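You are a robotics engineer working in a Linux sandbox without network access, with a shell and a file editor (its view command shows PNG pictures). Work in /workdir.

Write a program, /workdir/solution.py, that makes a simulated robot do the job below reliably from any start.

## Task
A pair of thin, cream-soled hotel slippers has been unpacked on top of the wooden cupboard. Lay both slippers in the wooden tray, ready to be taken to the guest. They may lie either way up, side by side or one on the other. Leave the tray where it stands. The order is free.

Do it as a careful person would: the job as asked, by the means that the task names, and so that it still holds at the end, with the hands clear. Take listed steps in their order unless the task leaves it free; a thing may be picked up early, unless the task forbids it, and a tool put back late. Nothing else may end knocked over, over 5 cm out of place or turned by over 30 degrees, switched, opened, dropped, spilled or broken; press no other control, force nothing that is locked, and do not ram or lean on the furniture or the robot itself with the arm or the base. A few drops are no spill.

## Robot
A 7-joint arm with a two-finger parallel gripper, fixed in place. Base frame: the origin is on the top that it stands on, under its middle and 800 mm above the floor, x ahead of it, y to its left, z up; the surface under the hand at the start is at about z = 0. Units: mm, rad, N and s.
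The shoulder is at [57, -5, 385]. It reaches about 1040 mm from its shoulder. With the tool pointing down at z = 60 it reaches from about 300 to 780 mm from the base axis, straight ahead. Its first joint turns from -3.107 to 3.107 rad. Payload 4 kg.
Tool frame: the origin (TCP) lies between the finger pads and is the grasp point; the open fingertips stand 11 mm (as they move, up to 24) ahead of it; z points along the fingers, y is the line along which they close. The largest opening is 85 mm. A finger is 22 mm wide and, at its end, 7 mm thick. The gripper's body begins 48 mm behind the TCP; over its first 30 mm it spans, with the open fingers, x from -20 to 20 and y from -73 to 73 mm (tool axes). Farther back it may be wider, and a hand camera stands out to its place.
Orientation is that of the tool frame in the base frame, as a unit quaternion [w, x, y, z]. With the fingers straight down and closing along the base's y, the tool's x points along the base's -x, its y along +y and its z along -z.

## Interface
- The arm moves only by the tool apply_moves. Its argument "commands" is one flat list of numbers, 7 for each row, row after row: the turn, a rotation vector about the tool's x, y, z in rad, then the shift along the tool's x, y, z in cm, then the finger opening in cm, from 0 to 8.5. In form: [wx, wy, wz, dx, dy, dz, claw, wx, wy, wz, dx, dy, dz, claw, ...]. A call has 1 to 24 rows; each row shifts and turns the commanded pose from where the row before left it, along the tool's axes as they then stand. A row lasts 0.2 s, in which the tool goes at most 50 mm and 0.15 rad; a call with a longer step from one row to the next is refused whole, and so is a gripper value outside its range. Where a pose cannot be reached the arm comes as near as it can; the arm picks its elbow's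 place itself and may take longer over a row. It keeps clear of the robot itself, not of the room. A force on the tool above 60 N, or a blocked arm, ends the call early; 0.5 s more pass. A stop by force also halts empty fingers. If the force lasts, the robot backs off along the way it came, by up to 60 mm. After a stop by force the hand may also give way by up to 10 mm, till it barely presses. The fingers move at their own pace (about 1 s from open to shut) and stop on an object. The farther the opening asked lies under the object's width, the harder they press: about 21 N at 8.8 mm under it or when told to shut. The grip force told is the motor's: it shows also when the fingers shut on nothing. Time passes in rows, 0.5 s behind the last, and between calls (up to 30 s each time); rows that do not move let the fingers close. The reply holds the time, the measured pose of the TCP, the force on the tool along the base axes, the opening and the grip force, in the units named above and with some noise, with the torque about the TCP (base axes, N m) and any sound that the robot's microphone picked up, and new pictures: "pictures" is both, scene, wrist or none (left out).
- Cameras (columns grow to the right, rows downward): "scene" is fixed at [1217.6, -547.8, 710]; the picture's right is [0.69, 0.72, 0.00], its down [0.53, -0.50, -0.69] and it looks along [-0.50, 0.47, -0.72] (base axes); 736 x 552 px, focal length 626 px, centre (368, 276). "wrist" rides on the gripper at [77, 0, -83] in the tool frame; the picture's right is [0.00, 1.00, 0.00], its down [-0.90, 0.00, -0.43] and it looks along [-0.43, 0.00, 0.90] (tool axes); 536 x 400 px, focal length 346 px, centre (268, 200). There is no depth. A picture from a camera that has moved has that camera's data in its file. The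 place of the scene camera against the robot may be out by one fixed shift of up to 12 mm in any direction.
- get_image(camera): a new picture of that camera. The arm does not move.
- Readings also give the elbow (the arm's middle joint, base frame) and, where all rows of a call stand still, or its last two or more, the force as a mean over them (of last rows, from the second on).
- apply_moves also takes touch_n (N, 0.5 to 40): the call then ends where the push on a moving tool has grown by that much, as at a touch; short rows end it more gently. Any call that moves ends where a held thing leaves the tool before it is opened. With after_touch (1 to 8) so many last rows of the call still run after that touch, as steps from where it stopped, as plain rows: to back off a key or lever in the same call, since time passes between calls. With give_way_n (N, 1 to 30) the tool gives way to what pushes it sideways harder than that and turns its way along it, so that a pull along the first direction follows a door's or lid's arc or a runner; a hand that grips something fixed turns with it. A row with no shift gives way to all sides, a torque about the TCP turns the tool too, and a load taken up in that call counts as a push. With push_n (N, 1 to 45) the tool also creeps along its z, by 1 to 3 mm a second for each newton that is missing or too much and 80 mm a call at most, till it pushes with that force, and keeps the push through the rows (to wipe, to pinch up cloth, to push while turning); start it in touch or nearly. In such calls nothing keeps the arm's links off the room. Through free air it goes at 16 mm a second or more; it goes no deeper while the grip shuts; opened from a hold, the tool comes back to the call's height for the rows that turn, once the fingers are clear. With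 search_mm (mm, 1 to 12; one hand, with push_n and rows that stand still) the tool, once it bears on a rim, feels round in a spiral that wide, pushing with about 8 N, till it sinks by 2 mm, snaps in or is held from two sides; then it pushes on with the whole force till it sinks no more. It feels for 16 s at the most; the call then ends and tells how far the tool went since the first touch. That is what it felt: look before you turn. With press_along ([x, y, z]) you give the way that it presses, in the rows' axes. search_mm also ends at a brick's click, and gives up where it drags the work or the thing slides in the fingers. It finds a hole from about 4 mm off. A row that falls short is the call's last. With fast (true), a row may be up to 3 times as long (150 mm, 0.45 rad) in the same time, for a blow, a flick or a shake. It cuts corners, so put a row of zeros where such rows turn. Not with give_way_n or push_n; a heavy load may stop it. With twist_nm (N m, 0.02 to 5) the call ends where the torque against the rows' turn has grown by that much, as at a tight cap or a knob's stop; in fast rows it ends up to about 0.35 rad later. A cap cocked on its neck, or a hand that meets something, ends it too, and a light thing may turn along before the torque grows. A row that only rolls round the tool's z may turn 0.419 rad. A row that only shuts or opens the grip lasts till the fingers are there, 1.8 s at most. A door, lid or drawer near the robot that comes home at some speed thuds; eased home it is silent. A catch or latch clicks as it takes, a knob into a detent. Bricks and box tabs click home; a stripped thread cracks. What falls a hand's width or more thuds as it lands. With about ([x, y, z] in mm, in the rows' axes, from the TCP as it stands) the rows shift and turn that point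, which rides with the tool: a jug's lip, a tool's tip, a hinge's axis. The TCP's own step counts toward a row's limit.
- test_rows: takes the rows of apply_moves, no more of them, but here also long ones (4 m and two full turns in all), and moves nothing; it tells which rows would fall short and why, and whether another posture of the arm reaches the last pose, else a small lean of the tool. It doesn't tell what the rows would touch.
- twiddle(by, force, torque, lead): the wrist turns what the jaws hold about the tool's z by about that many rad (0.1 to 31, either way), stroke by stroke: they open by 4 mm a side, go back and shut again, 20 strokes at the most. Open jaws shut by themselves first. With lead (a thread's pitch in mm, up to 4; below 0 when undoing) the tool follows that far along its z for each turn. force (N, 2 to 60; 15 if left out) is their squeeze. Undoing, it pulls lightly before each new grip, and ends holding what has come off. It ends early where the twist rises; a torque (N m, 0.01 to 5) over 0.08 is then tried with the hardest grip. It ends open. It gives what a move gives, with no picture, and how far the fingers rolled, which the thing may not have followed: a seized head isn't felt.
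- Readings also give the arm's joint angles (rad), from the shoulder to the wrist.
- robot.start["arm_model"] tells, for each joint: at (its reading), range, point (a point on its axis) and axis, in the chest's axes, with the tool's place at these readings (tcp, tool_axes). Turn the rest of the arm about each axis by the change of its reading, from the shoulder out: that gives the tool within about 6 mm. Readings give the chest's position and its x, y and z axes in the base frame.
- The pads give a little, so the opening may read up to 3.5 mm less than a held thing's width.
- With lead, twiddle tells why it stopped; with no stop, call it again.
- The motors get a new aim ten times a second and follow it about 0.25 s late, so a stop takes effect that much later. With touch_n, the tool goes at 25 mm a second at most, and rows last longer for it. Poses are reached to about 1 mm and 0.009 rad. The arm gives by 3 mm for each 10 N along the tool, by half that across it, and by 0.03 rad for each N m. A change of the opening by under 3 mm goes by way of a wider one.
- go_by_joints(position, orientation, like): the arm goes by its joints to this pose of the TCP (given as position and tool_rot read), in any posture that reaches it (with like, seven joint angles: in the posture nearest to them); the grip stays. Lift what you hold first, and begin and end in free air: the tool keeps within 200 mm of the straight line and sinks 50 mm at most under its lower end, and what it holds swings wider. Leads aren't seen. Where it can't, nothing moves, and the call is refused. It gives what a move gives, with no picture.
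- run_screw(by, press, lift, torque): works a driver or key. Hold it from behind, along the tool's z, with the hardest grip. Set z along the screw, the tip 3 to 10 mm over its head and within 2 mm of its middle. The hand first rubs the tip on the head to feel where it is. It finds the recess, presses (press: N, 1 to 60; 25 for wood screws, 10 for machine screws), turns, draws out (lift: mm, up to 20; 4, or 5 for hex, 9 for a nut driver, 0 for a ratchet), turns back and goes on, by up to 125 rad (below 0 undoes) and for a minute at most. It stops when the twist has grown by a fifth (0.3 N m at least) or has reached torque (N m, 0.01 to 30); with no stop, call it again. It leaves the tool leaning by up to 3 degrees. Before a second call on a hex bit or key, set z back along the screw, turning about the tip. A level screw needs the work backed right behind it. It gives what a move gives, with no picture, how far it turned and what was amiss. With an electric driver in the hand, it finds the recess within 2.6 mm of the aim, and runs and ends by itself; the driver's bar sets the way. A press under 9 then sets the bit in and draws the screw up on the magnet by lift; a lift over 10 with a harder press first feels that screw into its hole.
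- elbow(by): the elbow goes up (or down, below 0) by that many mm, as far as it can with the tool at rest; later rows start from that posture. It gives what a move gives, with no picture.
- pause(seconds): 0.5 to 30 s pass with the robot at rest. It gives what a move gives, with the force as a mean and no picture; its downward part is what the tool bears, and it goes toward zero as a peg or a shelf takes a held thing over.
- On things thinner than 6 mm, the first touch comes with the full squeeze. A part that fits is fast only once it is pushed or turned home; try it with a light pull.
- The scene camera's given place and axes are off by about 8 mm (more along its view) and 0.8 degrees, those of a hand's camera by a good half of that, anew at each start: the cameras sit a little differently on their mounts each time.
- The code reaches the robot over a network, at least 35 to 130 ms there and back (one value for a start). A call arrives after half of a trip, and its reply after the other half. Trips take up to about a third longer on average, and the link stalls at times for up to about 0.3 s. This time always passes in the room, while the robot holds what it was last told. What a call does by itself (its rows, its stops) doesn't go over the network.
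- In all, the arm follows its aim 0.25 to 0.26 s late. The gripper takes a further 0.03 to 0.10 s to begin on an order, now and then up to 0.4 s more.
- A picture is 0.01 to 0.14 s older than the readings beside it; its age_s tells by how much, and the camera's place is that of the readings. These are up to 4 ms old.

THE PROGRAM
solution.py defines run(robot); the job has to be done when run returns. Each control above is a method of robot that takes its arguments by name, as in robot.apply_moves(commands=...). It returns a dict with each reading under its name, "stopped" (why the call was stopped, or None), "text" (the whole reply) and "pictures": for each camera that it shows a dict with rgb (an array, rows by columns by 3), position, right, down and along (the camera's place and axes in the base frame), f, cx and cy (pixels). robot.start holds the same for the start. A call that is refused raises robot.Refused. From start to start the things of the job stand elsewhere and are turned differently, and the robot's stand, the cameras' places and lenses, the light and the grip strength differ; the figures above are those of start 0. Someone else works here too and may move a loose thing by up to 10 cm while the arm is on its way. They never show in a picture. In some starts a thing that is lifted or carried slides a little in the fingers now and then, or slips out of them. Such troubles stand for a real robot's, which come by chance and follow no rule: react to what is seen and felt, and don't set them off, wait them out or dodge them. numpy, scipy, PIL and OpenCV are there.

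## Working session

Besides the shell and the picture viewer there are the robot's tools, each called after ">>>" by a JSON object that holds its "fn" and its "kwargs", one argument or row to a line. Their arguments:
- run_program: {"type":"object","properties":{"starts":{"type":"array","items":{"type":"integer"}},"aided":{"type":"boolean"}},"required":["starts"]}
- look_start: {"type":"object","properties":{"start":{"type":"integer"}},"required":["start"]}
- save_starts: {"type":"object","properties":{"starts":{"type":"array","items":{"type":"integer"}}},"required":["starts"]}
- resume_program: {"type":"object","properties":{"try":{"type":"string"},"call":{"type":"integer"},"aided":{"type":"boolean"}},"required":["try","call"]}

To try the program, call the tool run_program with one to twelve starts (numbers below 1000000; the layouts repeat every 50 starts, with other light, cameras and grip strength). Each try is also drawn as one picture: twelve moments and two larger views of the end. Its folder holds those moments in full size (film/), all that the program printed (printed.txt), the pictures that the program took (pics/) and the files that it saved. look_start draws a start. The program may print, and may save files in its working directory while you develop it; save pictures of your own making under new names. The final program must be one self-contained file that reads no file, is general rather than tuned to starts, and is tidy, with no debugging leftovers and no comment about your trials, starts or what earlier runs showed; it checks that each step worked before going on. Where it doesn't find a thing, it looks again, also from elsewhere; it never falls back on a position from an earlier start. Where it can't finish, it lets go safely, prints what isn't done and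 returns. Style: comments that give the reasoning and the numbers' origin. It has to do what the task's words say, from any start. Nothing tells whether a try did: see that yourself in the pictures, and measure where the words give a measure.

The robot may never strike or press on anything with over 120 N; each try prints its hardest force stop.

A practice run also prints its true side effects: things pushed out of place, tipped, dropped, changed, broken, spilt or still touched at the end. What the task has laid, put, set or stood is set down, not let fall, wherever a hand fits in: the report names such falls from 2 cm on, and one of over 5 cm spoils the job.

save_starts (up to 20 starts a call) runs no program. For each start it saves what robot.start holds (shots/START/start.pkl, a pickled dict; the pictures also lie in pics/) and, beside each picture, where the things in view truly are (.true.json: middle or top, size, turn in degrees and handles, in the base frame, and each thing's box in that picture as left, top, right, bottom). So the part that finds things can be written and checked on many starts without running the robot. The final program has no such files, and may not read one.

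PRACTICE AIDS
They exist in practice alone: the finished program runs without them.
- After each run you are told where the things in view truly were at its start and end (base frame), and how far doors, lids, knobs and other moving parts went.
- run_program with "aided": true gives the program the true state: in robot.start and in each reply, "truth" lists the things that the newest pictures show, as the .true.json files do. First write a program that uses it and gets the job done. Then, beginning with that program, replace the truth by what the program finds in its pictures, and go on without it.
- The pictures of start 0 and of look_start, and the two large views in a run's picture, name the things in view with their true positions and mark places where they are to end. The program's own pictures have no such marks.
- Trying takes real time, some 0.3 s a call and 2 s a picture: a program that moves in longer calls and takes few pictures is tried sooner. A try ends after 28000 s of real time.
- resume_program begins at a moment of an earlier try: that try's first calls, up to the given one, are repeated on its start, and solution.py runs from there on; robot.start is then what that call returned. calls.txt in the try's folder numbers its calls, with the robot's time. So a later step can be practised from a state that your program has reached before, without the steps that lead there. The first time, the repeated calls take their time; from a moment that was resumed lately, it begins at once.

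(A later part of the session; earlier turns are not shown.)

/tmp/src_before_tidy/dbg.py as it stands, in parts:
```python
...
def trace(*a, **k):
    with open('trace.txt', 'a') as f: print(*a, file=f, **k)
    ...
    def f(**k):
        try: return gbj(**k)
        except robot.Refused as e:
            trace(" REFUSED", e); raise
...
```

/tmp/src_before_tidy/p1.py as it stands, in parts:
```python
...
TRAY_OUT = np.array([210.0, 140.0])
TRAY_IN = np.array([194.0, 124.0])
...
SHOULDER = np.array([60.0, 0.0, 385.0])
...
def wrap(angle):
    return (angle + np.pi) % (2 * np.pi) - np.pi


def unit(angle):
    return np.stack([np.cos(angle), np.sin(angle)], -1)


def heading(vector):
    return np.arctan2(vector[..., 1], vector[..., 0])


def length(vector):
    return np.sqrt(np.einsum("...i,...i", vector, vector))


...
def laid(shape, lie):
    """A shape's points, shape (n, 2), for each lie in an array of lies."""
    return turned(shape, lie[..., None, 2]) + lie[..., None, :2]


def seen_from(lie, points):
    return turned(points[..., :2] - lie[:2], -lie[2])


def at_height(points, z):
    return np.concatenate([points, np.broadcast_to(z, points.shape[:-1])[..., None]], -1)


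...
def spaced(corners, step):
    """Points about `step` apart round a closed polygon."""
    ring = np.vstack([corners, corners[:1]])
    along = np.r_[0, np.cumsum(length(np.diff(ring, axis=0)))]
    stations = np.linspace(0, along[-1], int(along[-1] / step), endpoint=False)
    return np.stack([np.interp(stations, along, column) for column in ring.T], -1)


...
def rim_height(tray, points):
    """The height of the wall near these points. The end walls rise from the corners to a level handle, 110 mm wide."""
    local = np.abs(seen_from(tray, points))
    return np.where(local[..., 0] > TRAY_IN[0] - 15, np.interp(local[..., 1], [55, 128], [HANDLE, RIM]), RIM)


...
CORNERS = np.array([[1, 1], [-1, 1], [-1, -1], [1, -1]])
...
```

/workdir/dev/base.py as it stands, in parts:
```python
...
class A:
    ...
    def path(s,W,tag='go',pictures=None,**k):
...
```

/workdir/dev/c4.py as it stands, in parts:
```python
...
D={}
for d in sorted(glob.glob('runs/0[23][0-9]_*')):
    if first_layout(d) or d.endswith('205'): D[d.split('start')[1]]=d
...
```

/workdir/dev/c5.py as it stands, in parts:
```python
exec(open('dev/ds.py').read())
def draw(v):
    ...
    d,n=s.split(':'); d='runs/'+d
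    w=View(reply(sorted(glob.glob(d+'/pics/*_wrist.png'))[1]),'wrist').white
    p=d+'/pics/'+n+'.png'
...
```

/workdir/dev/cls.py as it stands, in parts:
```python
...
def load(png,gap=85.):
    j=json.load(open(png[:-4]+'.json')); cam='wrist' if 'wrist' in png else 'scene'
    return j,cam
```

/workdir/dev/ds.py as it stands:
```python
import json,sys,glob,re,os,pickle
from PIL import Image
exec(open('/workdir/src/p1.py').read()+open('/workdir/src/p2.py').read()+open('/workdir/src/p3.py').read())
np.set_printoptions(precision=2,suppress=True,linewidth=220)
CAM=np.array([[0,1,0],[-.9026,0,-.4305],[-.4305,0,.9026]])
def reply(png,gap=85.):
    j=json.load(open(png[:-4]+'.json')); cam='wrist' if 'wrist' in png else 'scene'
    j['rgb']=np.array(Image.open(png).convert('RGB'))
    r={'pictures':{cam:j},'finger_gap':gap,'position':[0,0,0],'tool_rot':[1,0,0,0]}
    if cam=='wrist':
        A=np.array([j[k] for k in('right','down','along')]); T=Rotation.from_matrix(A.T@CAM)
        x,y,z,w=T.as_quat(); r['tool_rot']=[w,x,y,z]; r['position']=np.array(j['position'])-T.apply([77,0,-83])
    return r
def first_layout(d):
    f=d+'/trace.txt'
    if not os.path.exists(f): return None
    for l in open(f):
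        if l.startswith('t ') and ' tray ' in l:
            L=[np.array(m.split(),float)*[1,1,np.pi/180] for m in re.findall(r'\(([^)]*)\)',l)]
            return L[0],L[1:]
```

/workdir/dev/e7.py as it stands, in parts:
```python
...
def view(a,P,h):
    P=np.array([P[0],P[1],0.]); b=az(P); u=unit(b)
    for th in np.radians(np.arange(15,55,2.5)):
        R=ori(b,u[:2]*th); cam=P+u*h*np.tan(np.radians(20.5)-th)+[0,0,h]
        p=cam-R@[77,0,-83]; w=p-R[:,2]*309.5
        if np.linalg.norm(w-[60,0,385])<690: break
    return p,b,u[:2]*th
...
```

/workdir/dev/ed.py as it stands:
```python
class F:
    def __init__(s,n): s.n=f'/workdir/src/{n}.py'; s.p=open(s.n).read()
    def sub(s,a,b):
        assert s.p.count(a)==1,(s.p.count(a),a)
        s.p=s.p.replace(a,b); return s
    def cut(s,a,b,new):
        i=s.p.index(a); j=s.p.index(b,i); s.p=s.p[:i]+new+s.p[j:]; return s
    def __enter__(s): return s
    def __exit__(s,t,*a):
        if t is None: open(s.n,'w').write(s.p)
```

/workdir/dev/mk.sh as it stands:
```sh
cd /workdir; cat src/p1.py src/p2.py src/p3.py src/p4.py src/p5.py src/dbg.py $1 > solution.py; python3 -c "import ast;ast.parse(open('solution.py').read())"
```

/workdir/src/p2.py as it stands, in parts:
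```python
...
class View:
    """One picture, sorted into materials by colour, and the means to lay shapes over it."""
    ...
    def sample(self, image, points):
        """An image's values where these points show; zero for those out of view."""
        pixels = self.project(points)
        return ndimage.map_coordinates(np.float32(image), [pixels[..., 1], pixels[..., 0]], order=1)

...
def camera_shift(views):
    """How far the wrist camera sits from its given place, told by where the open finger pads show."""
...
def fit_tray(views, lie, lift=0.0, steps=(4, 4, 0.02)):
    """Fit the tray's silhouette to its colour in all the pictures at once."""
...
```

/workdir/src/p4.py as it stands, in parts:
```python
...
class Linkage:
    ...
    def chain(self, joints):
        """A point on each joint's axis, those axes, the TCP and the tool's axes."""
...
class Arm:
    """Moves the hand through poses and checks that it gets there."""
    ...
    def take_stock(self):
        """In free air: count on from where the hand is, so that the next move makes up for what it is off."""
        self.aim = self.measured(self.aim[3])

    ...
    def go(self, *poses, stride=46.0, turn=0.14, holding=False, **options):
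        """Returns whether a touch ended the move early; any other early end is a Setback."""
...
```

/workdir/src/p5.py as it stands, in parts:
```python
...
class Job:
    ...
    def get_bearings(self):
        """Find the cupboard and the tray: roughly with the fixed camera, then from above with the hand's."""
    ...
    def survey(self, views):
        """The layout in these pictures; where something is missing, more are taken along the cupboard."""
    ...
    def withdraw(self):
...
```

View /workdir/m0.png

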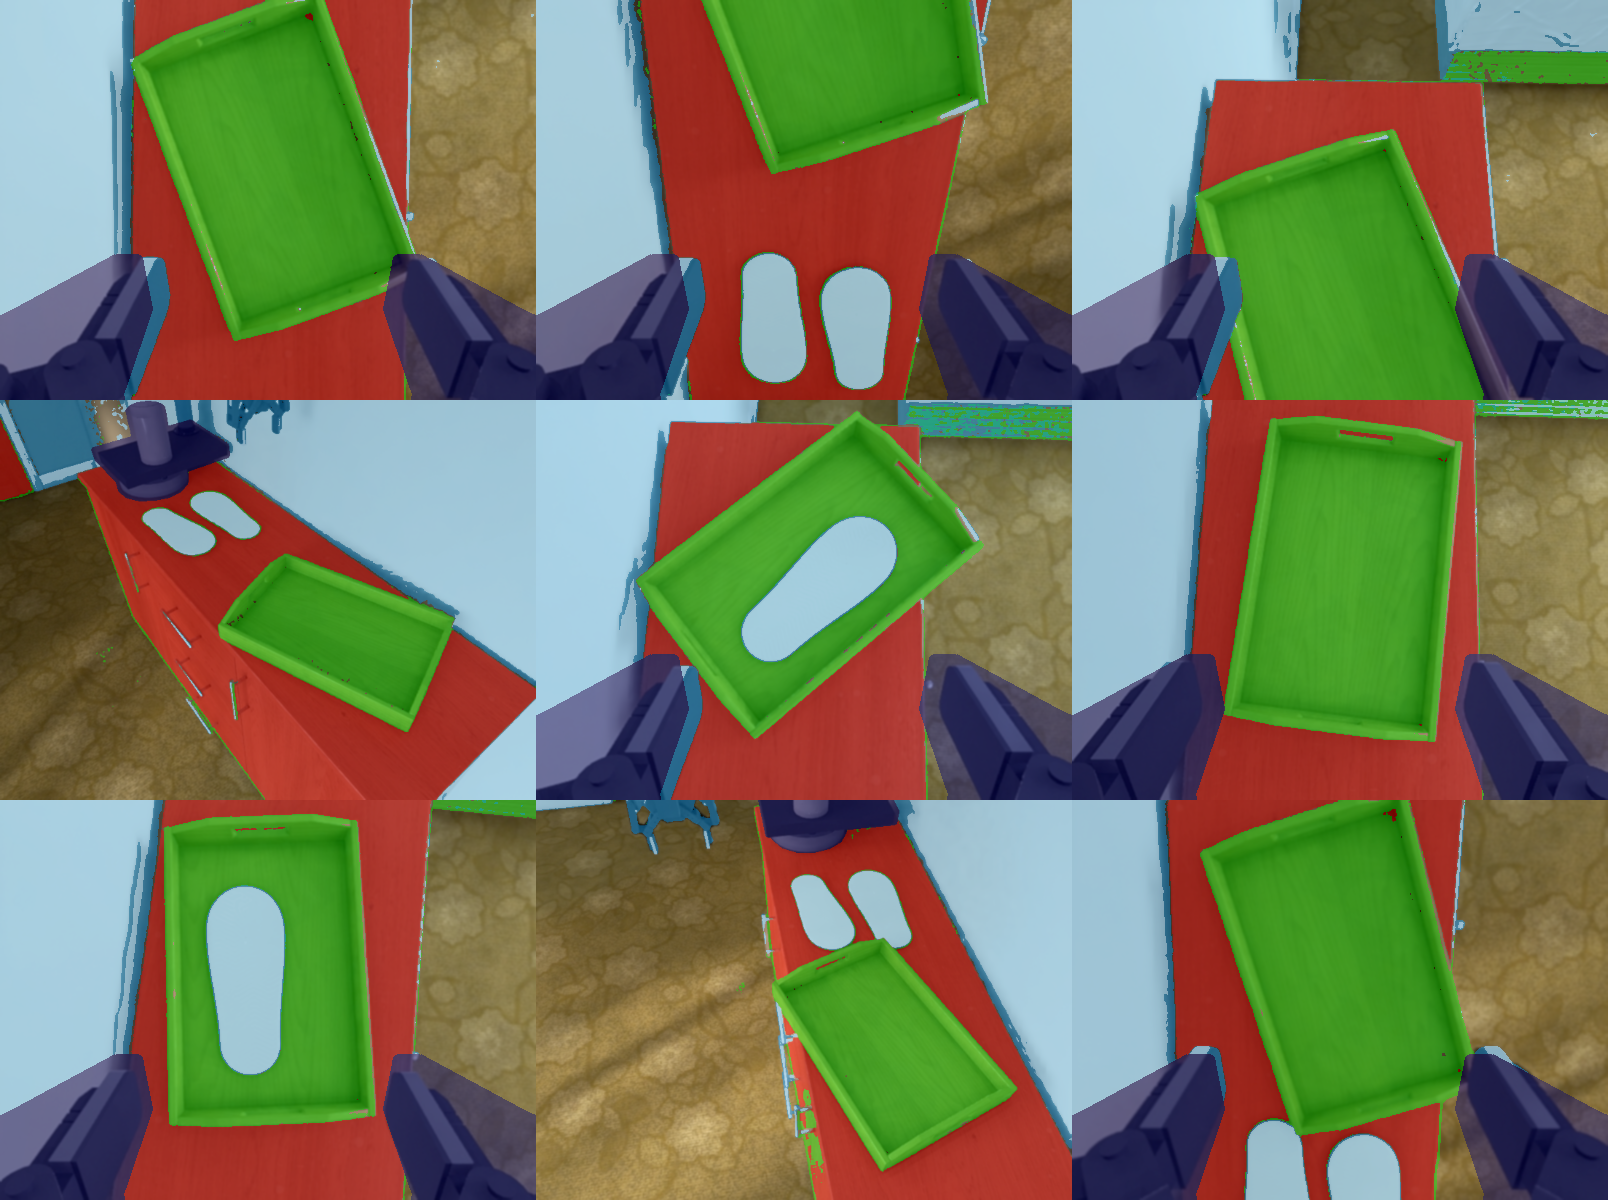

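```bash
cd /workdir && cat > dev/c6.py <<'E'
exec(open('dev/ds.py').read())
from multiprocessing import Pool
def longest(v,tray,cream):
    ring = laid(spaced(CORNERS * (TRAY_OUT + TRAY_IN) / 2, 3), tray)
    points = at_height(ring, rim_height(tray, ring))
    m=v.sample(np.select([v.blind, cream], [0, 1], -1), points)>.5
    lab=ndimage.label(m)[0]
    return 3*np.bincount(lab[m]).max() if m.any() else 0
def one(d):
    P=sorted(glob.glob(d+'/pics/*_wrist.png'))[1:]
    L=first_layout(d) or (np.array([850,12,np.radians(21)]),)
    R=[reply(p) for p in P]
    sh=camera_shift([View(r,'wrist') for r in R[:2]]); w=View(R[0],'wrist',sh).white
    out=[]
    for p,r in zip(P,R):
        if r['pictures']['wrist']['position'][2]<390: continue
        v=View(r,'wrist',sh,w)
        if v.wood.mean()<.02: continue
        tray=fit_tray([v],L[0]) if v.wood.mean()>.12 else L[0]
        op=cv2.morphologyEx(np.uint8(v.cream),cv2.MORPH_OPEN,cv2.getStructuringElement(cv2.MORPH_ELLIPSE,(17,17)))>0
        out.append((p[5:-4].replace('/pics/',':'),longest(v,tray,v.cream),longest(v,tray,op)))
    return out
D={}
for d in sorted(glob.glob('runs/0[23][0-9]_*')):
    if d[5:8] in sys.argv[1].split(',') and (first_layout(d) or d.endswith('205')): D[d]=d
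R=sum(Pool(2).map(one,list(D.values())),[])
print(len(R))
for k in (1,2): print([(r[0],int(r[1]),int(r[2])) for r in sorted(R,key=lambda r:-r[k])[:int(sys.argv[2])]])
E
time python3 dev/c6.py 022,023,024,032,035,037 20; python3 dev/c6.py 033,036 45
```

```text
477
[('024_start148:048_wrist', 27, 0), ('024_start148:067_wrist', 27, 0), ('024_start148:106_wrist', 27, 0), ('037_start205:021_wrist', 27, 0), ('037_start205:014_wrist', 18, 0), ('037_start205:011_wrist', 12, 0), ('023_start119:010_wrist', 9, 0), ('023_start119:072_wrist', 9, 0), ('023_start119:104_wrist', 9, 0), ('022_start103:010_wrist', 6, 0), ('035_start240:129_wrist', 6, 0), ('022_start103:041_wrist', 3, 0), ('022_start103:065_wrist', 3, 0), ('022_start103:095_wrist', 3, 0), ('022_start107:046_wrist', 3, 0), ('023_start119:047_wrist', 3, 0), ('024_start143:105_wrist', 3, 0), ('032_start210:094_wrist', 3, 0), ('035_start240:033_wrist', 3, 0), ('035_start240:070_wrist', 3, 0)]
[('022_start101:011_wrist', 0, 0), ('022_start101:050_wrist', 0, 0), ('022_start101:077_wrist', 0, 0), ('022_start101:109_wrist', 0, 0), ('022_start102:007_wrist', 0, 0), ('022_start102:012_wrist', 0, 0), ('022_start102:045_wrist', 0, 0), ('022_start102:048_wrist', 0, 0), ('022_start102:081_wrist', 0, 0), ('022_start102:085_wrist', 0, 0), ('022_start103:010_wrist', 6, 0), ('022_start103:041_wrist', 3, 0), ('022_start103:065_wrist', 3, 0), ('022_start103:095_wrist', 3, 0), ('022_start104:010_wrist', 0, 0), ('022_start104:045_wrist', 0, 0), ('022_start104:080_wrist', 0, 0), ('022_start105:010_wrist', 0, 0), ('022_start105:045_wrist', 0, 0), ('022_start105:069_wrist', 0, 0)]
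153
[('036_start257:084_wrist', 123, 123), ('036_start257:087_wrist', 123, 123), ('036_start257:080_wrist', 117, 117), ('033_start257:098_wrist', 114, 114), ('033_start257:116_wrist', 114, 114), ('033_start257:127_wrist', 114, 114), ('036_start241:112_wrist', 114, 114), ('033_start252:049_wrist', 111, 111), ('033_start257:071_wrist', 111, 111), ('033_start257:095_wrist', 111, 111), ('033_start257:131_wrist', 111, 111), ('033_start252:053_wrist', 108, 108), ('033_start252:056_wrist', 108, 108), ('033_start257:091_wrist', 108, 108), ('033_start257:112_wrist', 108, 108), ('033_start257:134_wrist', 108, 108), ('033_start257:142_wrist', 108, 108), ('033_start257:146_wrist', 108, 108), ('033_start257:149_wrist', 108, 108), ('033_start257:074_wrist', 105, 105), ('033_start257:078_wrist', 105, 105), ('033_start257:119_wrist', 105, 105), ('036_start219:106_wrist', 105, 105), ('036_start207:043_wrist', 102, 102), ('036_start207:047_wrist', 102, 102), ('036_start219:109_wrist', 102, 102), ('036_start241:105_wrist', 102, 102), ('036_start207:040_wrist', 99, 99), ('036_start210:079_wrist', 96, 96), ('033_start287:050_wrist', 93, 93), ('036_start210:083_wrist', 93, 93), ('036_start210:086_wrist', 93, 93), ('033_start228:053_wrist', 90, 90), ('033_start287:047_wrist', 90, 90), ('033_start287:054_wrist', 90, 90), ('033_start283:055_wrist', 87, 87), ('033_start283:051_wrist', 84, 84), ('033_start228:060_wrist', 69, 69), ('033_start268:060_wrist', 63, 63), ('033_start268:064_wrist', 54, 54), ('033_start273:100_wrist', 24, 24), ('033_start273:118_wrist', 24, 24), ('033_start217:017_wrist', 0, 0), ('033_start217:050_wrist', 0, 0), ('033_start217:090_wrist', 0, 0)]
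[('036_start257:084_wrist', 123, 123), ('036_start257:087_wrist', 123, 123), ('036_start257:080_wrist', 117, 117), ('033_start257:098_wrist', 114, 114), ('033_start257:116_wrist', 114, 114), ('033_start257:127_wrist', 114, 114), ('036_start241:112_wrist', 114, 114), ('033_start252:049_wrist', 111, 111), ('033_start257:071_wrist', 111, 111), ('033_start257:095_wrist', 111, 111), ('033_start257:131_wrist', 111, 111), ('033_start252:053_wrist', 108, 108), ('033_start252:056_wrist', 108, 108), ('033_start257:091_wrist', 108, 108), ('033_start257:112_wrist', 108, 108), ('033_start257:134_wrist', 108, 108), ('033_start257:142_wrist', 108, 108), ('033_start257:146_wrist', 108, 108), ('033_start257:149_wrist', 108, 108), ('033_start257:074_wrist', 105, 105), ('033_start257:078_wrist', 105, 105), ('033_start257:119_wrist', 105, 105), ('036_start219:106_wrist', 105, 105), ('036_start207:043_wrist', 102, 102), ('036_start207:047_wrist', 102, 102), ('036_start219:109_wrist', 102, 102), ('036_start241:105_wrist', 102, 102), ('036_start207:040_wrist', 99, 99), ('036_start210:079_wrist', 96, 96), ('033_start287:050_wrist', 93, 93), ('036_start210:083_wrist', 93, 93), ('036_start210:086_wrist', 93, 93), ('033_start228:053_wrist', 90, 90), ('033_start287:047_wrist', 90, 90), ('033_start287:054_wrist', 90, 90), ('033_start283:055_wrist', 87, 87), ('033_start283:051_wrist', 84, 84), ('033_start228:060_wrist', 69, 69), ('033_start268:060_wrist', 63, 63), ('033_start268:064_wrist', 54, 54), ('033_start273:100_wrist', 24, 24), ('033_start273:118_wrist', 24, 24), ('033_start217:017_wrist', 0, 0), ('033_start217:050_wrist', 0, 0), ('033_start217:090_wrist', 0, 0)]
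real	1m11.864s
user	2m5.994s
sys	0m10.654s
```

```bash
cd /workdir && python3 - <<'E'
import sys; sys.path.insert(0,'dev')
from ed import F
with F('p2') as f:
    f.sub('''    votes = sum(view.sample(np.select([view.blind, view.cream], [0, 1], -1), points) for view in views)
''','''    # Sheen on the rim looks cream too, but is at most 12 px wide where a slipper is 60.
    disc = cv2.getStructuringElement(cv2.MORPH_ELLIPSE, (17, 17))
    broad = [cv2.morphologyEx(np.uint8(view.cream), cv2.MORPH_OPEN, disc) > 0 for view in views]
    votes = sum(view.sample(np.select([view.blind, cream], [0, 1], -1), points) for view, cream in zip(views, broad))
''')
E
cat > dev/see.py <<'E'


def _tl(t):
    c=np.array(t['corners']); d=[np.linalg.norm(c[i]-c[(i+1)%4]) for i in range(4)]
    i=int(np.argmin(d)); heel=(c[i]+c[(i+1)%4])/2; toe=(c[(i+2)%4]+c[(i+3)%4])/2
    return np.r_[(heel+toe)[:2]/2,heading(toe-heel)]
def run(robot):
    job = Job(robot)
    job.withdraw()
    views = job.get_bearings()
    L = job.survey(views)
    T = robot.start["truth"]
    if L is None: return trace("SEE no tray")
    tt = [t for t in T if 'tea' in t['name']][0]; TS = [_tl(t) for t in T if 'slipper' in t['name']]
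    te = lambda tr: np.r_[tr[:2]-tt['top'][:2], (np.degrees(tr[2])-tt['yaw']+90) % 180-90]
    def se(s):
        t = min(TS, key=lambda t: length(t[:2]-s[:2])); return np.r_[seen_from(t, s), np.degrees(wrap(s[2]-t[2]))]
    c = job.cupboard
    trace("SEE", len(L.outside), len(L.inside), len(L.perched), "t%.0f" % job.arm.reply["t"], "cup %.1f %d %d %d" % (np.degrees(c.angle), c.right, c.left, c.wall_side), "tray", te(L.tray), "afar", job.afar is not None and te(job.afar), "S", *[se(s) for s in L.outside], "shift", job.shift, "white", 100 * np.array(job.white))
E
sh dev/mk.sh dev/see.py
```

```text
(no output)
```

>>> {"fn": "run_program", "kwargs": {
  "starts": [205,1000,1001,1002,1003,1004,1005,1006,1007,1008,1009,1010],
  "aided": true
}}

```text
start 205: the program ran to its end; ended at 14 s after 9 calls; force stops 0; side effects: none; picture: runs/038_start205/film.png
truly, at the start (base frame, mm): grey-edged slipper middle [312.0, -78.0, 6.0]; tea tray top [850.0, 12.0, 9.0], turned 21.0 degrees; grey-edged slipper middle [308.0, 69.0, 6.0]
truly, at the end (base frame, mm): grey-edged slipper middle [312.0, -78.0, 6.0]; tea tray top [850.0, 12.0, 9.0], turned 21.0 degrees; grey-edged slipper middle [308.0, 69.0, 6.0]; wooden tray middle [850.0, 12.0, 31.0], turned 21.0 degrees

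start 1000: the program ran to its end; ended at 21 s after 14 calls; force stops 0; side effects: none; picture: runs/038_start1000/film.png
truly, at the start (base frame, mm): grey-edged slipper middle [312.0, -78.0, 6.0]; tea tray top [879.0, 2.0, 9.0], turned 136.0 degrees; grey-edged slipper middle [308.0, 69.0, 6.0]
truly, at the end (base frame, mm): grey-edged slipper middle [312.0, -78.0, 6.0]; tea tray top [879.0, 2.0, 9.0], turned 136.0 degrees; grey-edged slipper middle [308.0, 69.0, 6.0]; wooden tray middle [879.0, 2.0, 31.0], turned 136.0 degrees

start 1001: the program ran to its end; ended at 14 s after 9 calls; force stops 0; side effects: none; picture: runs/038_start1001/film.png
truly, at the start (base frame, mm): grey-edged slipper middle [362.0, -28.0, 6.0]; tea tray top [934.0, 90.0, 9.0], turned 19.0 degrees; grey-edged slipper middle [358.0, 119.0, 6.0]
truly, at the end (base frame, mm): grey-edged slipper middle [362.0, -28.0, 6.0]; tea tray top [934.0, 90.0, 9.0], turned 19.0 degrees; grey-edged slipper middle [358.0, 119.0, 6.0]; wooden tray middle [934.0, 90.0, 31.0], turned 19.0 degrees

start 1002: the program ran to its end; ended at 13 s after 8 calls; force stops 0; side effects: none; picture: runs/038_start1002/film.png
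truly, at the start (base frame, mm): grey-edged slipper middle [312.0, -28.0, 6.0]; tea tray top [686.0, 28.0, 9.0], turned -4.0 degrees; grey-edged slipper middle [308.0, 119.0, 6.0]; wooden tray middle [686.0, 28.0, 31.0], turned -4.0 degrees
truly, at the end (base frame, mm): grey-edged slipper middle [312.0, -28.0, 6.0]; tea tray top [686.0, 28.0, 9.0], turned -4.0 degrees; grey-edged slipper middle [308.0, 119.0, 6.0]; wooden tray middle [686.0, 28.0, 31.0], turned -4.0 degrees

start 1003: the program ran to its end; ended at 14 s after 9 calls; force stops 0; side effects: none; picture: runs/038_start1003/film.png
truly, at the start (base frame, mm): grey-edged slipper middle [362.0, -28.0, 6.0]; tea tray top [875.0, -11.0, 9.0], turned 169.0 degrees; grey-edged slipper middle [358.0, 119.0, 6.0]
truly, at the end (base frame, mm): grey-edged slipper middle [362.0, -28.0, 6.0]; tea tray top [875.0, -11.0, 9.0], turned 169.0 degrees; grey-edged slipper middle [358.0, 119.0, 6.0]; wooden tray middle [875.0, -11.0, 31.0], turned 169.0 degrees

start 1004: the program ran to its end; ended at 13 s after 8 calls; force stops 0; side effects: none; picture: runs/038_start1004/film.png
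truly, at the start (base frame, mm): grey-edged slipper middle [362.0, -28.0, 6.0]; tea tray top [838.0, 76.0, 9.0], turned -22.0 degrees; grey-edged slipper middle [358.0, 119.0, 6.0]
truly, at the end (base frame, mm): grey-edged slipper middle [362.0, -28.0, 6.0]; tea tray top [838.0, 76.0, 9.0], turned -22.0 degrees; grey-edged slipper middle [358.0, 119.0, 6.0]; wooden tray middle [838.0, 76.0, 31.0], turned -22.0 degrees

start 1005: the program ran to its end; ended at 13 s after 8 calls; force stops 0; side effects: none; picture: runs/038_start1005/film.png
truly, at the start (base frame, mm): grey-edged slipper middle [312.0, -78.0, 6.0]; tea tray top [850.0, 12.0, 9.0], turned 21.0 degrees; grey-edged slipper middle [308.0, 69.0, 6.0]
truly, at the end (base frame, mm): grey-edged slipper middle [312.0, -78.0, 6.0]; tea tray top [850.0, 12.0, 9.0], turned 21.0 degrees; grey-edged slipper middle [308.0, 69.0, 6.0]; wooden tray middle [850.0, 12.0, 31.0], turned 21.0 degrees

start 1006: the program ran to its end; ended at 13 s after 9 calls; force stops 0; side effects: none; picture: runs/038_start1006/film.png
truly, at the start (base frame, mm): grey-edged slipper middle [326.0, -36.0, 6.0]; tea tray top [600.0, 39.0, 13.0], turned 104.0 degrees; grey-edged slipper middle [329.0, 125.0, 6.0]; wooden tray middle [600.0, 39.0, 35.0], turned 104.0 degrees
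truly, at the end (base frame, mm): grey-edged slipper middle [326.0, -36.0, 6.0]; tea tray top [600.0, 39.0, 13.0], turned 104.0 degrees; grey-edged slipper middle [329.0, 125.0, 6.0]; wooden tray middle [600.0, 39.0, 35.0], turned 104.0 degrees

start 1007: the program ran to its end; ended at 14 s after 9 calls; force stops 0; side effects: none; picture: runs/038_start1007/film.png
truly, at the start (base frame, mm): grey-edged slipper middle [310.0, -27.0, 6.0]; tea tray top [630.0, 87.0, 9.0], turned -162.0 degrees; grey-edged slipper middle [221.0, 93.0, 6.0]; wooden tray middle [630.0, 87.0, 31.0], turned -162.0 degrees
truly, at the end (base frame, mm): grey-edged slipper middle [310.0, -27.0, 6.0]; tea tray top [630.0, 87.0, 9.0], turned -162.0 degrees; grey-edged slipper middle [221.0, 93.0, 6.0]; wooden tray middle [630.0, 87.0, 31.0], turned -162.0 degrees

start 1008: the program ran to its end; ended at 12 s after 8 calls; force stops 0; side effects: none; picture: runs/038_start1008/film.png
truly, at the start (base frame, mm): grey-edged slipper middle [307.0, -44.0, 6.0]; tea tray top [515.0, 58.0, 14.0], turned -97.0 degrees; grey-edged slipper middle [284.0, 114.0, 6.0]; wooden tray middle [516.0, 58.0, 36.0], turned -97.0 degrees
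truly, at the end (base frame, mm): grey-edged slipper middle [307.0, -44.0, 6.0]; tea tray top [515.0, 58.0, 14.0], turned -97.0 degrees; grey-edged slipper middle [284.0, 114.0, 6.0]; wooden tray middle [516.0, 58.0, 36.0], turned -97.0 degrees

start 1009: the program ran to its end; ended at 13 s after 8 calls; force stops 0; side effects: none; picture: runs/038_start1009/film.png
truly, at the start (base frame, mm): grey-edged slipper middle [362.0, -28.0, 6.0]; tea tray top [643.0, 39.0, 9.0], turned -93.0 degrees; grey-edged slipper middle [355.0, 119.0, 6.0]
truly, at the end (base frame, mm): grey-edged slipper middle [362.0, -28.0, 6.0]; tea tray top [643.0, 39.0, 9.0], turned -93.0 degrees; grey-edged slipper middle [355.0, 119.0, 6.0]; wooden tray middle [643.0, 39.0, 31.0], turned -93.0 degrees

start 1010: the program ran to its end; ended at 14 s after 9 calls; force stops 0; side effects: none; picture: runs/038_start1010/film.png
truly, at the start (base frame, mm): grey-edged slipper middle [316.0, -39.0, 16.0]; tea tray top [651.0, -11.0, 12.0], turned -179.0 degrees; grey-edged slipper middle [268.0, 123.0, 6.0]; wooden tray middle [651.0, -11.0, 34.0], turned -179.0 degrees
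truly, at the end (base frame, mm): grey-edged slipper middle [316.0, -39.0, 16.0]; tea tray top [651.0, -11.0, 12.0], turned -179.0 degrees; grey-edged slipper middle [268.0, 123.0, 6.0]; wooden tray middle [651.0, -11.0, 34.0], turned -179.0 degrees
```

```bash
cd /workdir; grep -H SEE runs/038_*/trace.txt | sed 's/runs.//;s/.trace.txt:SEE//'
```

```text
038_start1000 2 0 0 t21 cup 0.1 -192 228 1 tray [-1.8  0.2 -0.8] afar [ 2.2 13.9 -0.3] S [ 2.5  1.2 -0.6] [-0.5 -0.  -0.4] shift [-0.8  1.8  5.1] white [ -2.3 -17.4]
038_start1001 2 0 0 t14 cup 0.4 -140 284 1 tray [-1.3  4.2  0.9] afar [16.5 -6.8  0.2] S [ 2.8 -2.3 -0.2] [1.1 2.8 0. ] shift [ 4.  -1.2  4.2] white [  0.3 -18.7]
038_start1002 2 0 0 t13 cup 0.2 -144 276 1 tray [-2.6 -1.  -0.1] afar [-11.3   1.7  -0. ] S [ 2.8  2.8 -0.3] [-0.5 -1.9 -0. ] shift [-1.  -1.8 -5.4] white [ -3.  -20.6]
038_start1003 2 0 0 t14 cup 0.6 -140 276 1 tray [ 2.7  1.2 -0.5] afar [-10.4  -5.2   0.5] S [-2.8  1.3 -0.7] [ 4.1 -0.3 -0.7] shift [ 0.6 -6.4 -0.3] white [  1.7 -16.2]
038_start1004 2 0 0 t13 cup 0.3 -148 276 1 tray [-2.7 -1.6  1. ] afar [-11.   12.4   0.5] S [ 3.8  3.5 -0.2] [-0.9 -2.5  0.1] shift [ 1.6 -1.4  3.6] white [ -1.3 -19.3]
038_start1005 2 0 0 t13 cup 0.1 -192 228 1 tray [-2.5  0.6 -0.2] afar [ 6.5 10.9 -0. ] S [ 3.2  1.1 -0.2] [-0.8 -0.4 -0.2] shift [-5.2  0.2  5.1] white [ -4.4 -22. ]
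038_start1006 2 0 0 t13 cup 0.7 -148 276 1 tray [-1.2  1.3  0.1] afar [-3.6 -2.1 -0.6] S [ 1.6 -1.8  0.3] [ 4.1  2.4 -0.3] shift [-3.6  4.6 -0.9] white [ -4.8 -21.3]
038_start1007 2 0 0 t14 cup 0.4 -140 276 1 tray [-0.1  2.8 -0.2] afar [ 1.1  9.1 -0.3] S [-1.4  0.5 -0.4] [3.  0.3 0.2] shift [-3.2 -0.8  0.3] white [-16.7 -25. ]
038_start1008 2 0 0 t12 cup 0.3 -148 268 1 tray [-2.  -2.5  0.7] afar [-14.4 -10.6   0.5] S [0.5 4.2 0.3] [ 1.2 -3.9  0.4] shift [ 6.  -1.6 -1.8] white [ -2.5 -21.6]
038_start1009 2 0 0 t12 cup 0.4 -140 276 1 tray [ 1.3  2.1 -0.3] afar [ 17.2 -12.9  -0.3] S [-2.1  0.1 -0.2] [ 4.3  0.4 -0.3] shift [-1.8  2.   2.7] white [ -7.9 -27.5]
038_start1010 2 0 0 t14 cup 0.3 -144 276 1 tray [-4.2 -0.2  0.1] afar [20.1 -2.8 -0.5] S [-10.6  -0.5   0.5] [ 2.7  0.8 -0.6] shift [ 1.2 -0.8  1.8] white [ -6. -25.]
038_start205 2 0 0 t14 cup -0.0 -188 224 1 tray [ 0.3 -2.  -0.4] afar [ 1.3  3.9 -0.1] S [ 0.5  4.2 -0.1] [ 1.9 -3.2 -0. ] shift [-6.4  0.6 -4.2] white [ -9.4 -27.1]
```

>>> {"fn": "save_starts", "kwargs": {
  "starts": [2000,2001,2002,2003,2004,2005,2006,2007,2008,2009,2010,2011,2012,2013,2014,2015,2016,2017,2018,2019]
}}

```text
shots/2000: start.pkl, pics/000_scene.true.json, pics/000_wrist.true.json
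shots/2001: start.pkl, pics/000_scene.true.json, pics/000_wrist.true.json
shots/2002: start.pkl, pics/000_scene.true.json, pics/000_wrist.true.json
shots/2003: start.pkl, pics/000_scene.true.json, pics/000_wrist.true.json
shots/2004: start.pkl, pics/000_scene.true.json, pics/000_wrist.true.json
shots/2005: start.pkl, pics/000_scene.true.json, pics/000_wrist.true.json
shots/2006: start.pkl, pics/000_scene.true.json, pics/000_wrist.true.json
shots/2007: start.pkl, pics/000_scene.true.json, pics/000_wrist.true.json
shots/2008: start.pkl, pics/000_scene.true.json, pics/000_wrist.true.json
shots/2009: start.pkl, pics/000_scene.true.json, pics/000_wrist.true.json
shots/2010: start.pkl, pics/000_scene.true.json, pics/000_wrist.true.json
shots/2011: start.pkl, pics/000_scene.true.json, pics/000_wrist.true.json
shots/2012: start.pkl, pics/000_scene.true.json, pics/000_wrist.true.json
shots/2013: start.pkl, pics/000_scene.true.json, pics/000_wrist.true.json
shots/2014: start.pkl, pics/000_scene.true.json, pics/000_wrist.true.json
shots/2015: start.pkl, pics/000_scene.true.json, pics/000_wrist.true.json
shots/2016: start.pkl, pics/000_scene.true.json, pics/000_wrist.true.json
shots/2017: start.pkl, pics/000_scene.true.json, pics/000_wrist.true.json
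shots/2018: start.pkl, pics/000_scene.true.json, pics/000_wrist.true.json
shots/2019: start.pkl, pics/000_scene.true.json, pics/000_wrist.true.json
```

```bash
cd /workdir; grep -vE "^t " runs/038_start1000/trace.txt | cut -c1-160; ls shots | wc -l
```

```text
      risk 35 > 16 4 [ 2.3 -0.8  1.7  1.7  0.8  1.4  2.4]
         got [ 2.4 -1.2  1.2  1.7  1.2  1.9  2.1] off 0.03
      risk 29 > 29 0 [ 2.3 -0.9  1.5  1.7  0.9  1.5  0.9]
      risk 31 > 31 0 [ 2.2 -0.5  1.8  1.8  0.6  1.3 -0.3]
      risk 44 > 18 6 [ 2.2 -0.5  1.8  1.8  0.5  1.2 -0.5]
         got [ 2.3 -1.1  1.2  1.8  1.   1.8 -1.1] off 0.07
SEE 2 0 0 t21 cup 0.1 -192 228 1 tray [-1.8  0.2 -0.8] afar [ 2.2 13.9 -0.3] S [ 2.5  1.2 -0.6] [-0.5 -0.  -0.4] shift [-0.8  1.8  5.1] white [ -2.3 -17.4]
70
```

```bash
cd /workdir && python3 - <<'E'
import pickle,glob,numpy as np
np.set_printoptions(precision=2,suppress=True,linewidth=200)
R=[]
for f in glob.glob('shots/*/start.pkl'):
    s=pickle.load(open(f,'rb')); R.append((int(f.split('/')[1]),np.array(s['joint angles']),np.array(s['position']),np.array(s['elbow'])))
R.sort(key=lambda r:r[0])
Q=np.array([r[1] for r in R]); print(np.percentile(Q,[0,10,50,90,100],axis=0))
for r in R:
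    if r[1][1]<0.3 or r[1][2]>-0.3 or abs(r[1][4])>1.5 or r[1][5]<0.3 or r[1][6]<1.5: print(*r)
E
grep -hE "^t [0-9]+ q" runs/0[23]*/trace.txt | sed 's/.*q \[//;s/\].*//' | awk '$2<0.15||$6<0' | head -20; grep -n "def straighten" -A22 /tmp/src_before_strip/p4.py
```

```text
[[-0.81  0.17 -1.32  1.22 -0.85  0.85 -2.8 ]
 [-0.61  0.38 -1.02  1.45 -0.49  0.96 -2.6 ]
 [-0.14  0.58 -0.5   1.58  0.21  1.18  2.38]
 [ 0.43  0.78  0.83  1.83  0.67  1.29  2.55]
 [ 2.52  0.92  1.46  2.07  0.82  1.52  2.84]]
2 [-0.55  0.36  0.21  1.64 -0.08  1.16 -2.37] [ 394.9 -276.4  342.9] [182.5 -80.5 779.7]
4 [ 0.21  0.64  0.77  1.62 -0.49  1.08 -2.44] [ 528.3 -127.   259.1] [313.   46.6 719. ]
5 [-0.64  0.55  0.13  1.51 -0.08  1.09 -2.35] [ 434.  -327.   287.5] [ 231.7 -136.4  743.6]
6 [ 0.38  0.63  0.79  1.6  -0.48  1.12 -2.6 ] [540.7 -53.7 272.2] [294.6  84.2 721.7]
8 [ 0.34  0.17 -0.38  1.98  0.07  1.01  2.39] [316.3 203.6 323.6] [127.1  17.4 801. ]
10 [-0.28  0.49  0.43  1.43 -0.21  1.26 -2.42] [ 481.1 -253.2  348.1] [250.  -61.4 754.1]
11 [-0.31  0.52  0.41  1.49 -0.22  1.18 -2.38] [ 474.3 -265.1  318.2] [258.5 -69.6 746.6]
14 [ 0.43  0.62  0.8   1.59 -0.48  1.13 -2.66] [542.6 -30.9 278.8] [291.7  95.  726.3]
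16 [ 0.66  0.86  1.45  1.54 -0.85  1.5  -2.34] [542.6 -31.2 317.7] [319.4 189.6 655.5]
17 [ 0.45  0.56  0.84  1.5  -0.43  1.27 -2.69] [542.5 -30.8 331.5] [268.6  94.3 737.6]
20 [ 0.56  0.44  0.83  1.65 -0.34  1.21 -2.8 ] [497.6  -2.5 340.6] [217.9  90.9 765.8]
22 [ 0.35  0.67  0.81  1.63 -0.54  1.07 -2.53] [539.1 -69.  250. ] [308.6  84.6 712.1]
24 [ 2.52  0.37  0.44  1.82 -0.18  0.99  1.14] [-178.4  331.5  295.2] [-60.   94.  775.1]
25 [-0.12  0.52  0.55  1.48 -0.28  1.22 -2.44] [ 498.2 -217.3  330.9] [270.6 -29.7 747.8]
26 [ 0.54  0.45  0.85  1.65 -0.35  1.21 -2.75] [497.6 -15.7 341.1] [221.8  91.7 760.3]
28 [-0.69  0.52  0.1   1.45 -0.05  1.18 -2.35] [ 424.2 -339.4  319.6] [ 216.6 -137.7  751. ]
32 [-0.74  0.43  0.09  1.68 -0.04  1.03 -2.3 ] [ 372.1 -319.1  295.4] [ 186.7 -123.4  766.2]
33 [ 0.34  0.65  0.9   1.45 -0.52  1.29 -2.53] [557.9 -88.8 317.8] [307.3  80.1 715.2]
34 [-0.01  0.25 -0.65  2.05  0.19  0.91  2.4 ] [338.6 163.9 291.3] [160.2  -8.5 796.4]
36 [-0.3   0.47  0.37  1.45 -0.17  1.25 -2.45] [ 477.5 -248.6  348.3] [242.4 -62.6 758.7]
41 [ 0.05  0.54  0.69  1.54 -0.36  1.19 -2.44] [ 507.8 -177.4  315.9] [280.7   7.6 744.2]
43 [ 0.04  0.27 -0.6   2.07  0.2   0.86  2.39] [337.5 165.8 278.7] [167.1  -2.6 790.2]
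47 [-0.68  0.59  0.11  1.59 -0.08  0.96 -2.33] [ 420.3 -335.4  245.2] [ 239.2 -151.4  731.1]
2000 [ 0.22  0.51  0.84  1.52 -0.39  1.28 -2.48] [ 507.6 -142.8  348. ] [268.   39.8 746.7]
2002 [-0.79  0.56  0.07  1.51 -0.04  1.07 -2.27] [ 398.1 -370.   278.1] [ 213.8 -161.5  739.4]
2006 [-0.07  0.51  0.6   1.45 -0.29  1.28 -2.44] [ 501.3 -209.8  348.2] [268.4 -20.1 747.6]
2007 [-0.47  0.49  0.29  1.42 -0.14  1.26 -2.38] [ 455.1 -297.2  348. ] [232.9 -97.2 755.3]
2009 [-0.09  0.54  0.58  1.48 -0.3   1.21 -2.43] [ 502.8 -213.8  322.9] [277.2 -26.7 745.8]
2010 [ 0.41  0.65  0.81  1.62 -0.52  1.1  -2.6 ] [541.6 -44.8 262.6] [301.7  95.2 717.5]
2011 [ 0.45  0.66  0.83  1.63 -0.54  1.09 -2.61] [542.6 -29.7 256.6] [301.3 107.4 713.2]
2012 [ 0.72  0.85  1.46  1.52 -0.84  1.52 -2.4 ] [543.5  -4.3 327.6] [307.1 201.8 657.2]
2013 [ 0.41  0.64  0.85  1.5  -0.5   1.23 -2.63] [557.1 -43.6 303.1] [295.1  93.2 722.3]
2014 [ 0.04  0.78  0.65  1.22 -0.46  1.29 -2.55] [ 613.  -157.1  280.3] [360.1   7.6 679.8]
2015 [-0.65  0.3   0.12  1.92 -0.04  0.92 -2.35] [ 336.4 -253.2  287. ] [157.7 -80.2 786.7]
 3.1 -0.7  2.8  0.9  0.2  1.2 -0.1
 2.9 -0.3  2.6  1.8  0.2  1.1 -0.1
 2.9 -0.3  2.6  1.8  0.2  1.1 -0.1
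 2.7 -1.1  1.4  1.   1.5  1.5 -0.5
80:    def straighten(self):
81-        """Bring the elbow back on top if it has swung aside, where the room's wall may be."""
82-        if abs(self.reply["joint angles"][2]) > 0.3:
83-            self.reply = self.robot.elbow(by=150)
84-            self.take_stock()
85-
86-
87-def view_pose(spot, height):
88-    """The pose that shows a spot from this height, a little above the picture's middle, clear of the fingers."""
89-    turn = bearing(spot)
90-    for lean in np.radians(np.arange(0, 50, 2.5)):
91-        pose = np.r_[spot + unit(turn) * height * np.tan(np.radians(20.5) - lean), height, turn, lean * unit(turn)]
92-        pose[:3] -= rotation(pose) @ [77, 0, -83]
93-        if stretch(pose) < 680:
94-            break
95-    return pose
96-
```

```bash
cd /workdir && for f in runs/0[123]*/trace.txt; do grep -E "^t [0-9]+ q" $f | sed 's/.*q \[//;s/\].*//' | awk -v f=$f '{s=s" | "$0} $2<0.15||$6<0{b=1} END{if(b)print f, s}'; done; head -c 600 runs/038_start1000/calls.txt; cat runs/038_start1000/pics/000_wrist.json
```

```text
runs/024_start133/trace.txt  |  3.1 -0.7  2.8  0.9  0.2  1.2 -0.1 |  2.9 -0.3  2.6  1.8  0.2  1.1 -0.1 |  2.9 -0.3  2.6  1.8  0.2  1.1 -0.1
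runs/038_start1000/trace.txt  |  2.7 -1.1  1.4  1.   1.5  1.5 -0.5
1 0.8 s apply_moves
2 3.4 s go_by_joints
3 4.8 s go_by_joints
4 7.8 s apply_moves
5 10.8 s apply_moves
6 12.0 s apply_moves
7 13.0 s apply_moves
8 13.0 s get_image
9 14.8 s go_by_joints
10 16.2 s go_by_joints
11 17.6 s go_by_joints
12 20.4 s apply_moves
13 21.4 s apply_moves
14 21.4 s get_image
{"position": [420.6, -4.8, 425.2], "right": [0.0005, 1.0, 0.0002], "down": [0.9017, -0.0005, 0.4323], "along": [0.4323, 0.0, -0.9017], "f": 345.8, "cx": 268.0, "cy": 200.0, "age_s": 0.054}
```

>>> {"fn": "save_starts", "kwargs": {
  "starts": [1000,2020,2021,2022,2023,2024,2025,2026,2027,2028,2029,2030,2031,2032,2033,2034,2035,2036,2037,2038]
}}

```text
shots/1000: start.pkl, pics/000_scene.true.json, pics/000_wrist.true.json
shots/2020: start.pkl, pics/000_scene.true.json, pics/000_wrist.true.json
shots/2021: start.pkl, pics/000_scene.true.json, pics/000_wrist.true.json
shots/2022: start.pkl, pics/000_scene.true.json, pics/000_wrist.true.json
shots/2023: start.pkl, pics/000_scene.true.json, pics/000_wrist.true.json
shots/2024: start.pkl, pics/000_scene.true.json, pics/000_wrist.true.json
shots/2025: start.pkl, pics/000_scene.true.json, pics/000_wrist.true.json
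shots/2026: start.pkl, pics/000_scene.true.json, pics/000_wrist.true.json
shots/2027: start.pkl, pics/000_scene.true.json, pics/000_wrist.true.json
shots/2028: start.pkl, pics/000_scene.true.json, pics/000_wrist.true.json
shots/2029: start.pkl, pics/000_scene.true.json, pics/000_wrist.true.json
shots/2030: start.pkl, pics/000_scene.true.json, pics/000_wrist.true.json
shots/2031: start.pkl, pics/000_scene.true.json, pics/000_wrist.true.json
shots/2032: start.pkl, pics/000_scene.true.json, pics/000_wrist.true.json
shots/2033: start.pkl, pics/000_scene.true.json, pics/000_wrist.true.json
shots/2034: start.pkl, pics/000_scene.true.json, pics/000_wrist.true.json
shots/2035: start.pkl, pics/000_scene.true.json, pics/000_wrist.true.json
shots/2036: start.pkl, pics/000_scene.true.json, pics/000_wrist.true.json
shots/2037: start.pkl, pics/000_scene.true.json, pics/000_wrist.true.json
shots/2038: start.pkl, pics/000_scene.true.json, pics/000_wrist.true.json
```

```bash
cd /workdir && cat > dev/flip.py <<'E'


def run(robot):
    arm = Arm(robot); L = arm.linkage
    q = lambda: np.array(arm.reply["joint angles"])
    trace("start", q(), arm.aim)
    b = -0.5
    for name, lean in (("down", 0), ("level", 1.3)):
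        pose = np.r_[SHOULDER[:2] + (350 + 310 * np.sin(lean)) * unit(b), 800 - 310 * np.cos(lean), b, lean * unit(b)]
        try: arm.go(pose, pose)
        except Setback as e: trace("setback", e)
        arm.take_stock(); trace(name, q(), arm.aim, arm.reply["t"])
        std = np.array([b, 0.1, 0, 1.5, 0, 1.55 - lean, 0])
        for label, like in (("std", std), ("shoulder", std * [1, -1, 1, 1, 1, 1, 1] + [3, 0, 2.8, 0, 0, 0, 0]), ("std", std),
                            ("wrist", std * [1, 1, 1, 1, 1, -1, 1] + [0, 0, 0, 0, 2.8, 0, -2.8]), ("std", std)):
            q0 = q()
            try:
                arm.reply = robot.go_by_joints(position=arm.reply["position"], orientation=arm.reply["tool_rot"], like=like.tolist())
            except robot.Refused as e:
                trace("  ", label, "refused", str(e)[:200]); continue
            arm.take_stock()
            trace("  ", label, q(), arm.reply["t"], "stray", max(length(L.chain(x)[2] - arm.aim[:3]) for x in np.linspace(q0, q(), 9)).round(), arm.reply["stopped"], arm.reply["text"][:100].replace("\n", "|"))
E
sh dev/mk.sh dev/flip.py
```

```text
(no output)
```

>>> {"fn": "run_program", "kwargs": {
  "starts": [1000,133],
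  "aided": true
}}

```text
start 1000: the program ran to its end; ended at 54 s after 13 calls; force stops 0; side effects: none; picture: runs/041_start1000/film.png
truly, at the start (base frame, mm): grey-edged slipper middle [312.0, -78.0, 6.0]; tea tray top [879.0, 2.0, 9.0], turned 136.0 degrees; grey-edged slipper middle [308.0, 69.0, 6.0]
truly, at the end (base frame, mm): grey-edged slipper middle [312.0, -78.0, 6.0]; tea tray top [879.0, 2.0, 9.0], turned 136.0 degrees; grey-edged slipper middle [308.0, 69.0, 6.0]

start 133: the program ran to its end; ended at 55 s after 13 calls; force stops 0; side effects: none; picture: runs/041_start133/film.png
truly, at the start (base frame, mm): grey-edged slipper middle [362.0, -28.0, 6.0]; tea tray top [800.0, 30.0, 9.0], turned -154.0 degrees; grey-edged slipper middle [358.0, 119.0, 6.0]; wooden tray middle [800.0, 30.0, 31.0], turned -154.0 degrees
truly, at the end (base frame, mm): grey-edged slipper middle [362.0, -28.0, 6.0]; tea tray top [800.0, 30.0, 9.0], turned -154.0 degrees; grey-edged slipper middle [358.0, 119.0, 6.0]
```

```bash
cd /workdir && cat runs/039_*/trace.txt | cut -c1-260; python3 - <<'E'
import pickle,glob,numpy as np
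for f in sorted(glob.glob('shots/*/start.pkl')):
    s=pickle.load(open(f,'rb')); q=s['joint angles']
    if q[1]<0.1 or q[5]<0.3: print(f,q,s['position'],s['elbow'])
E
```

```text
shots/1000/start.pkl [2.293, -0.792, 1.665, 1.653, 0.796, 1.445, 2.426] [497.8, -4.6, 340.6] [264.9, -211.1, 685.8]cat: 'runs/039_*/trace.txt': No such file or directory
```

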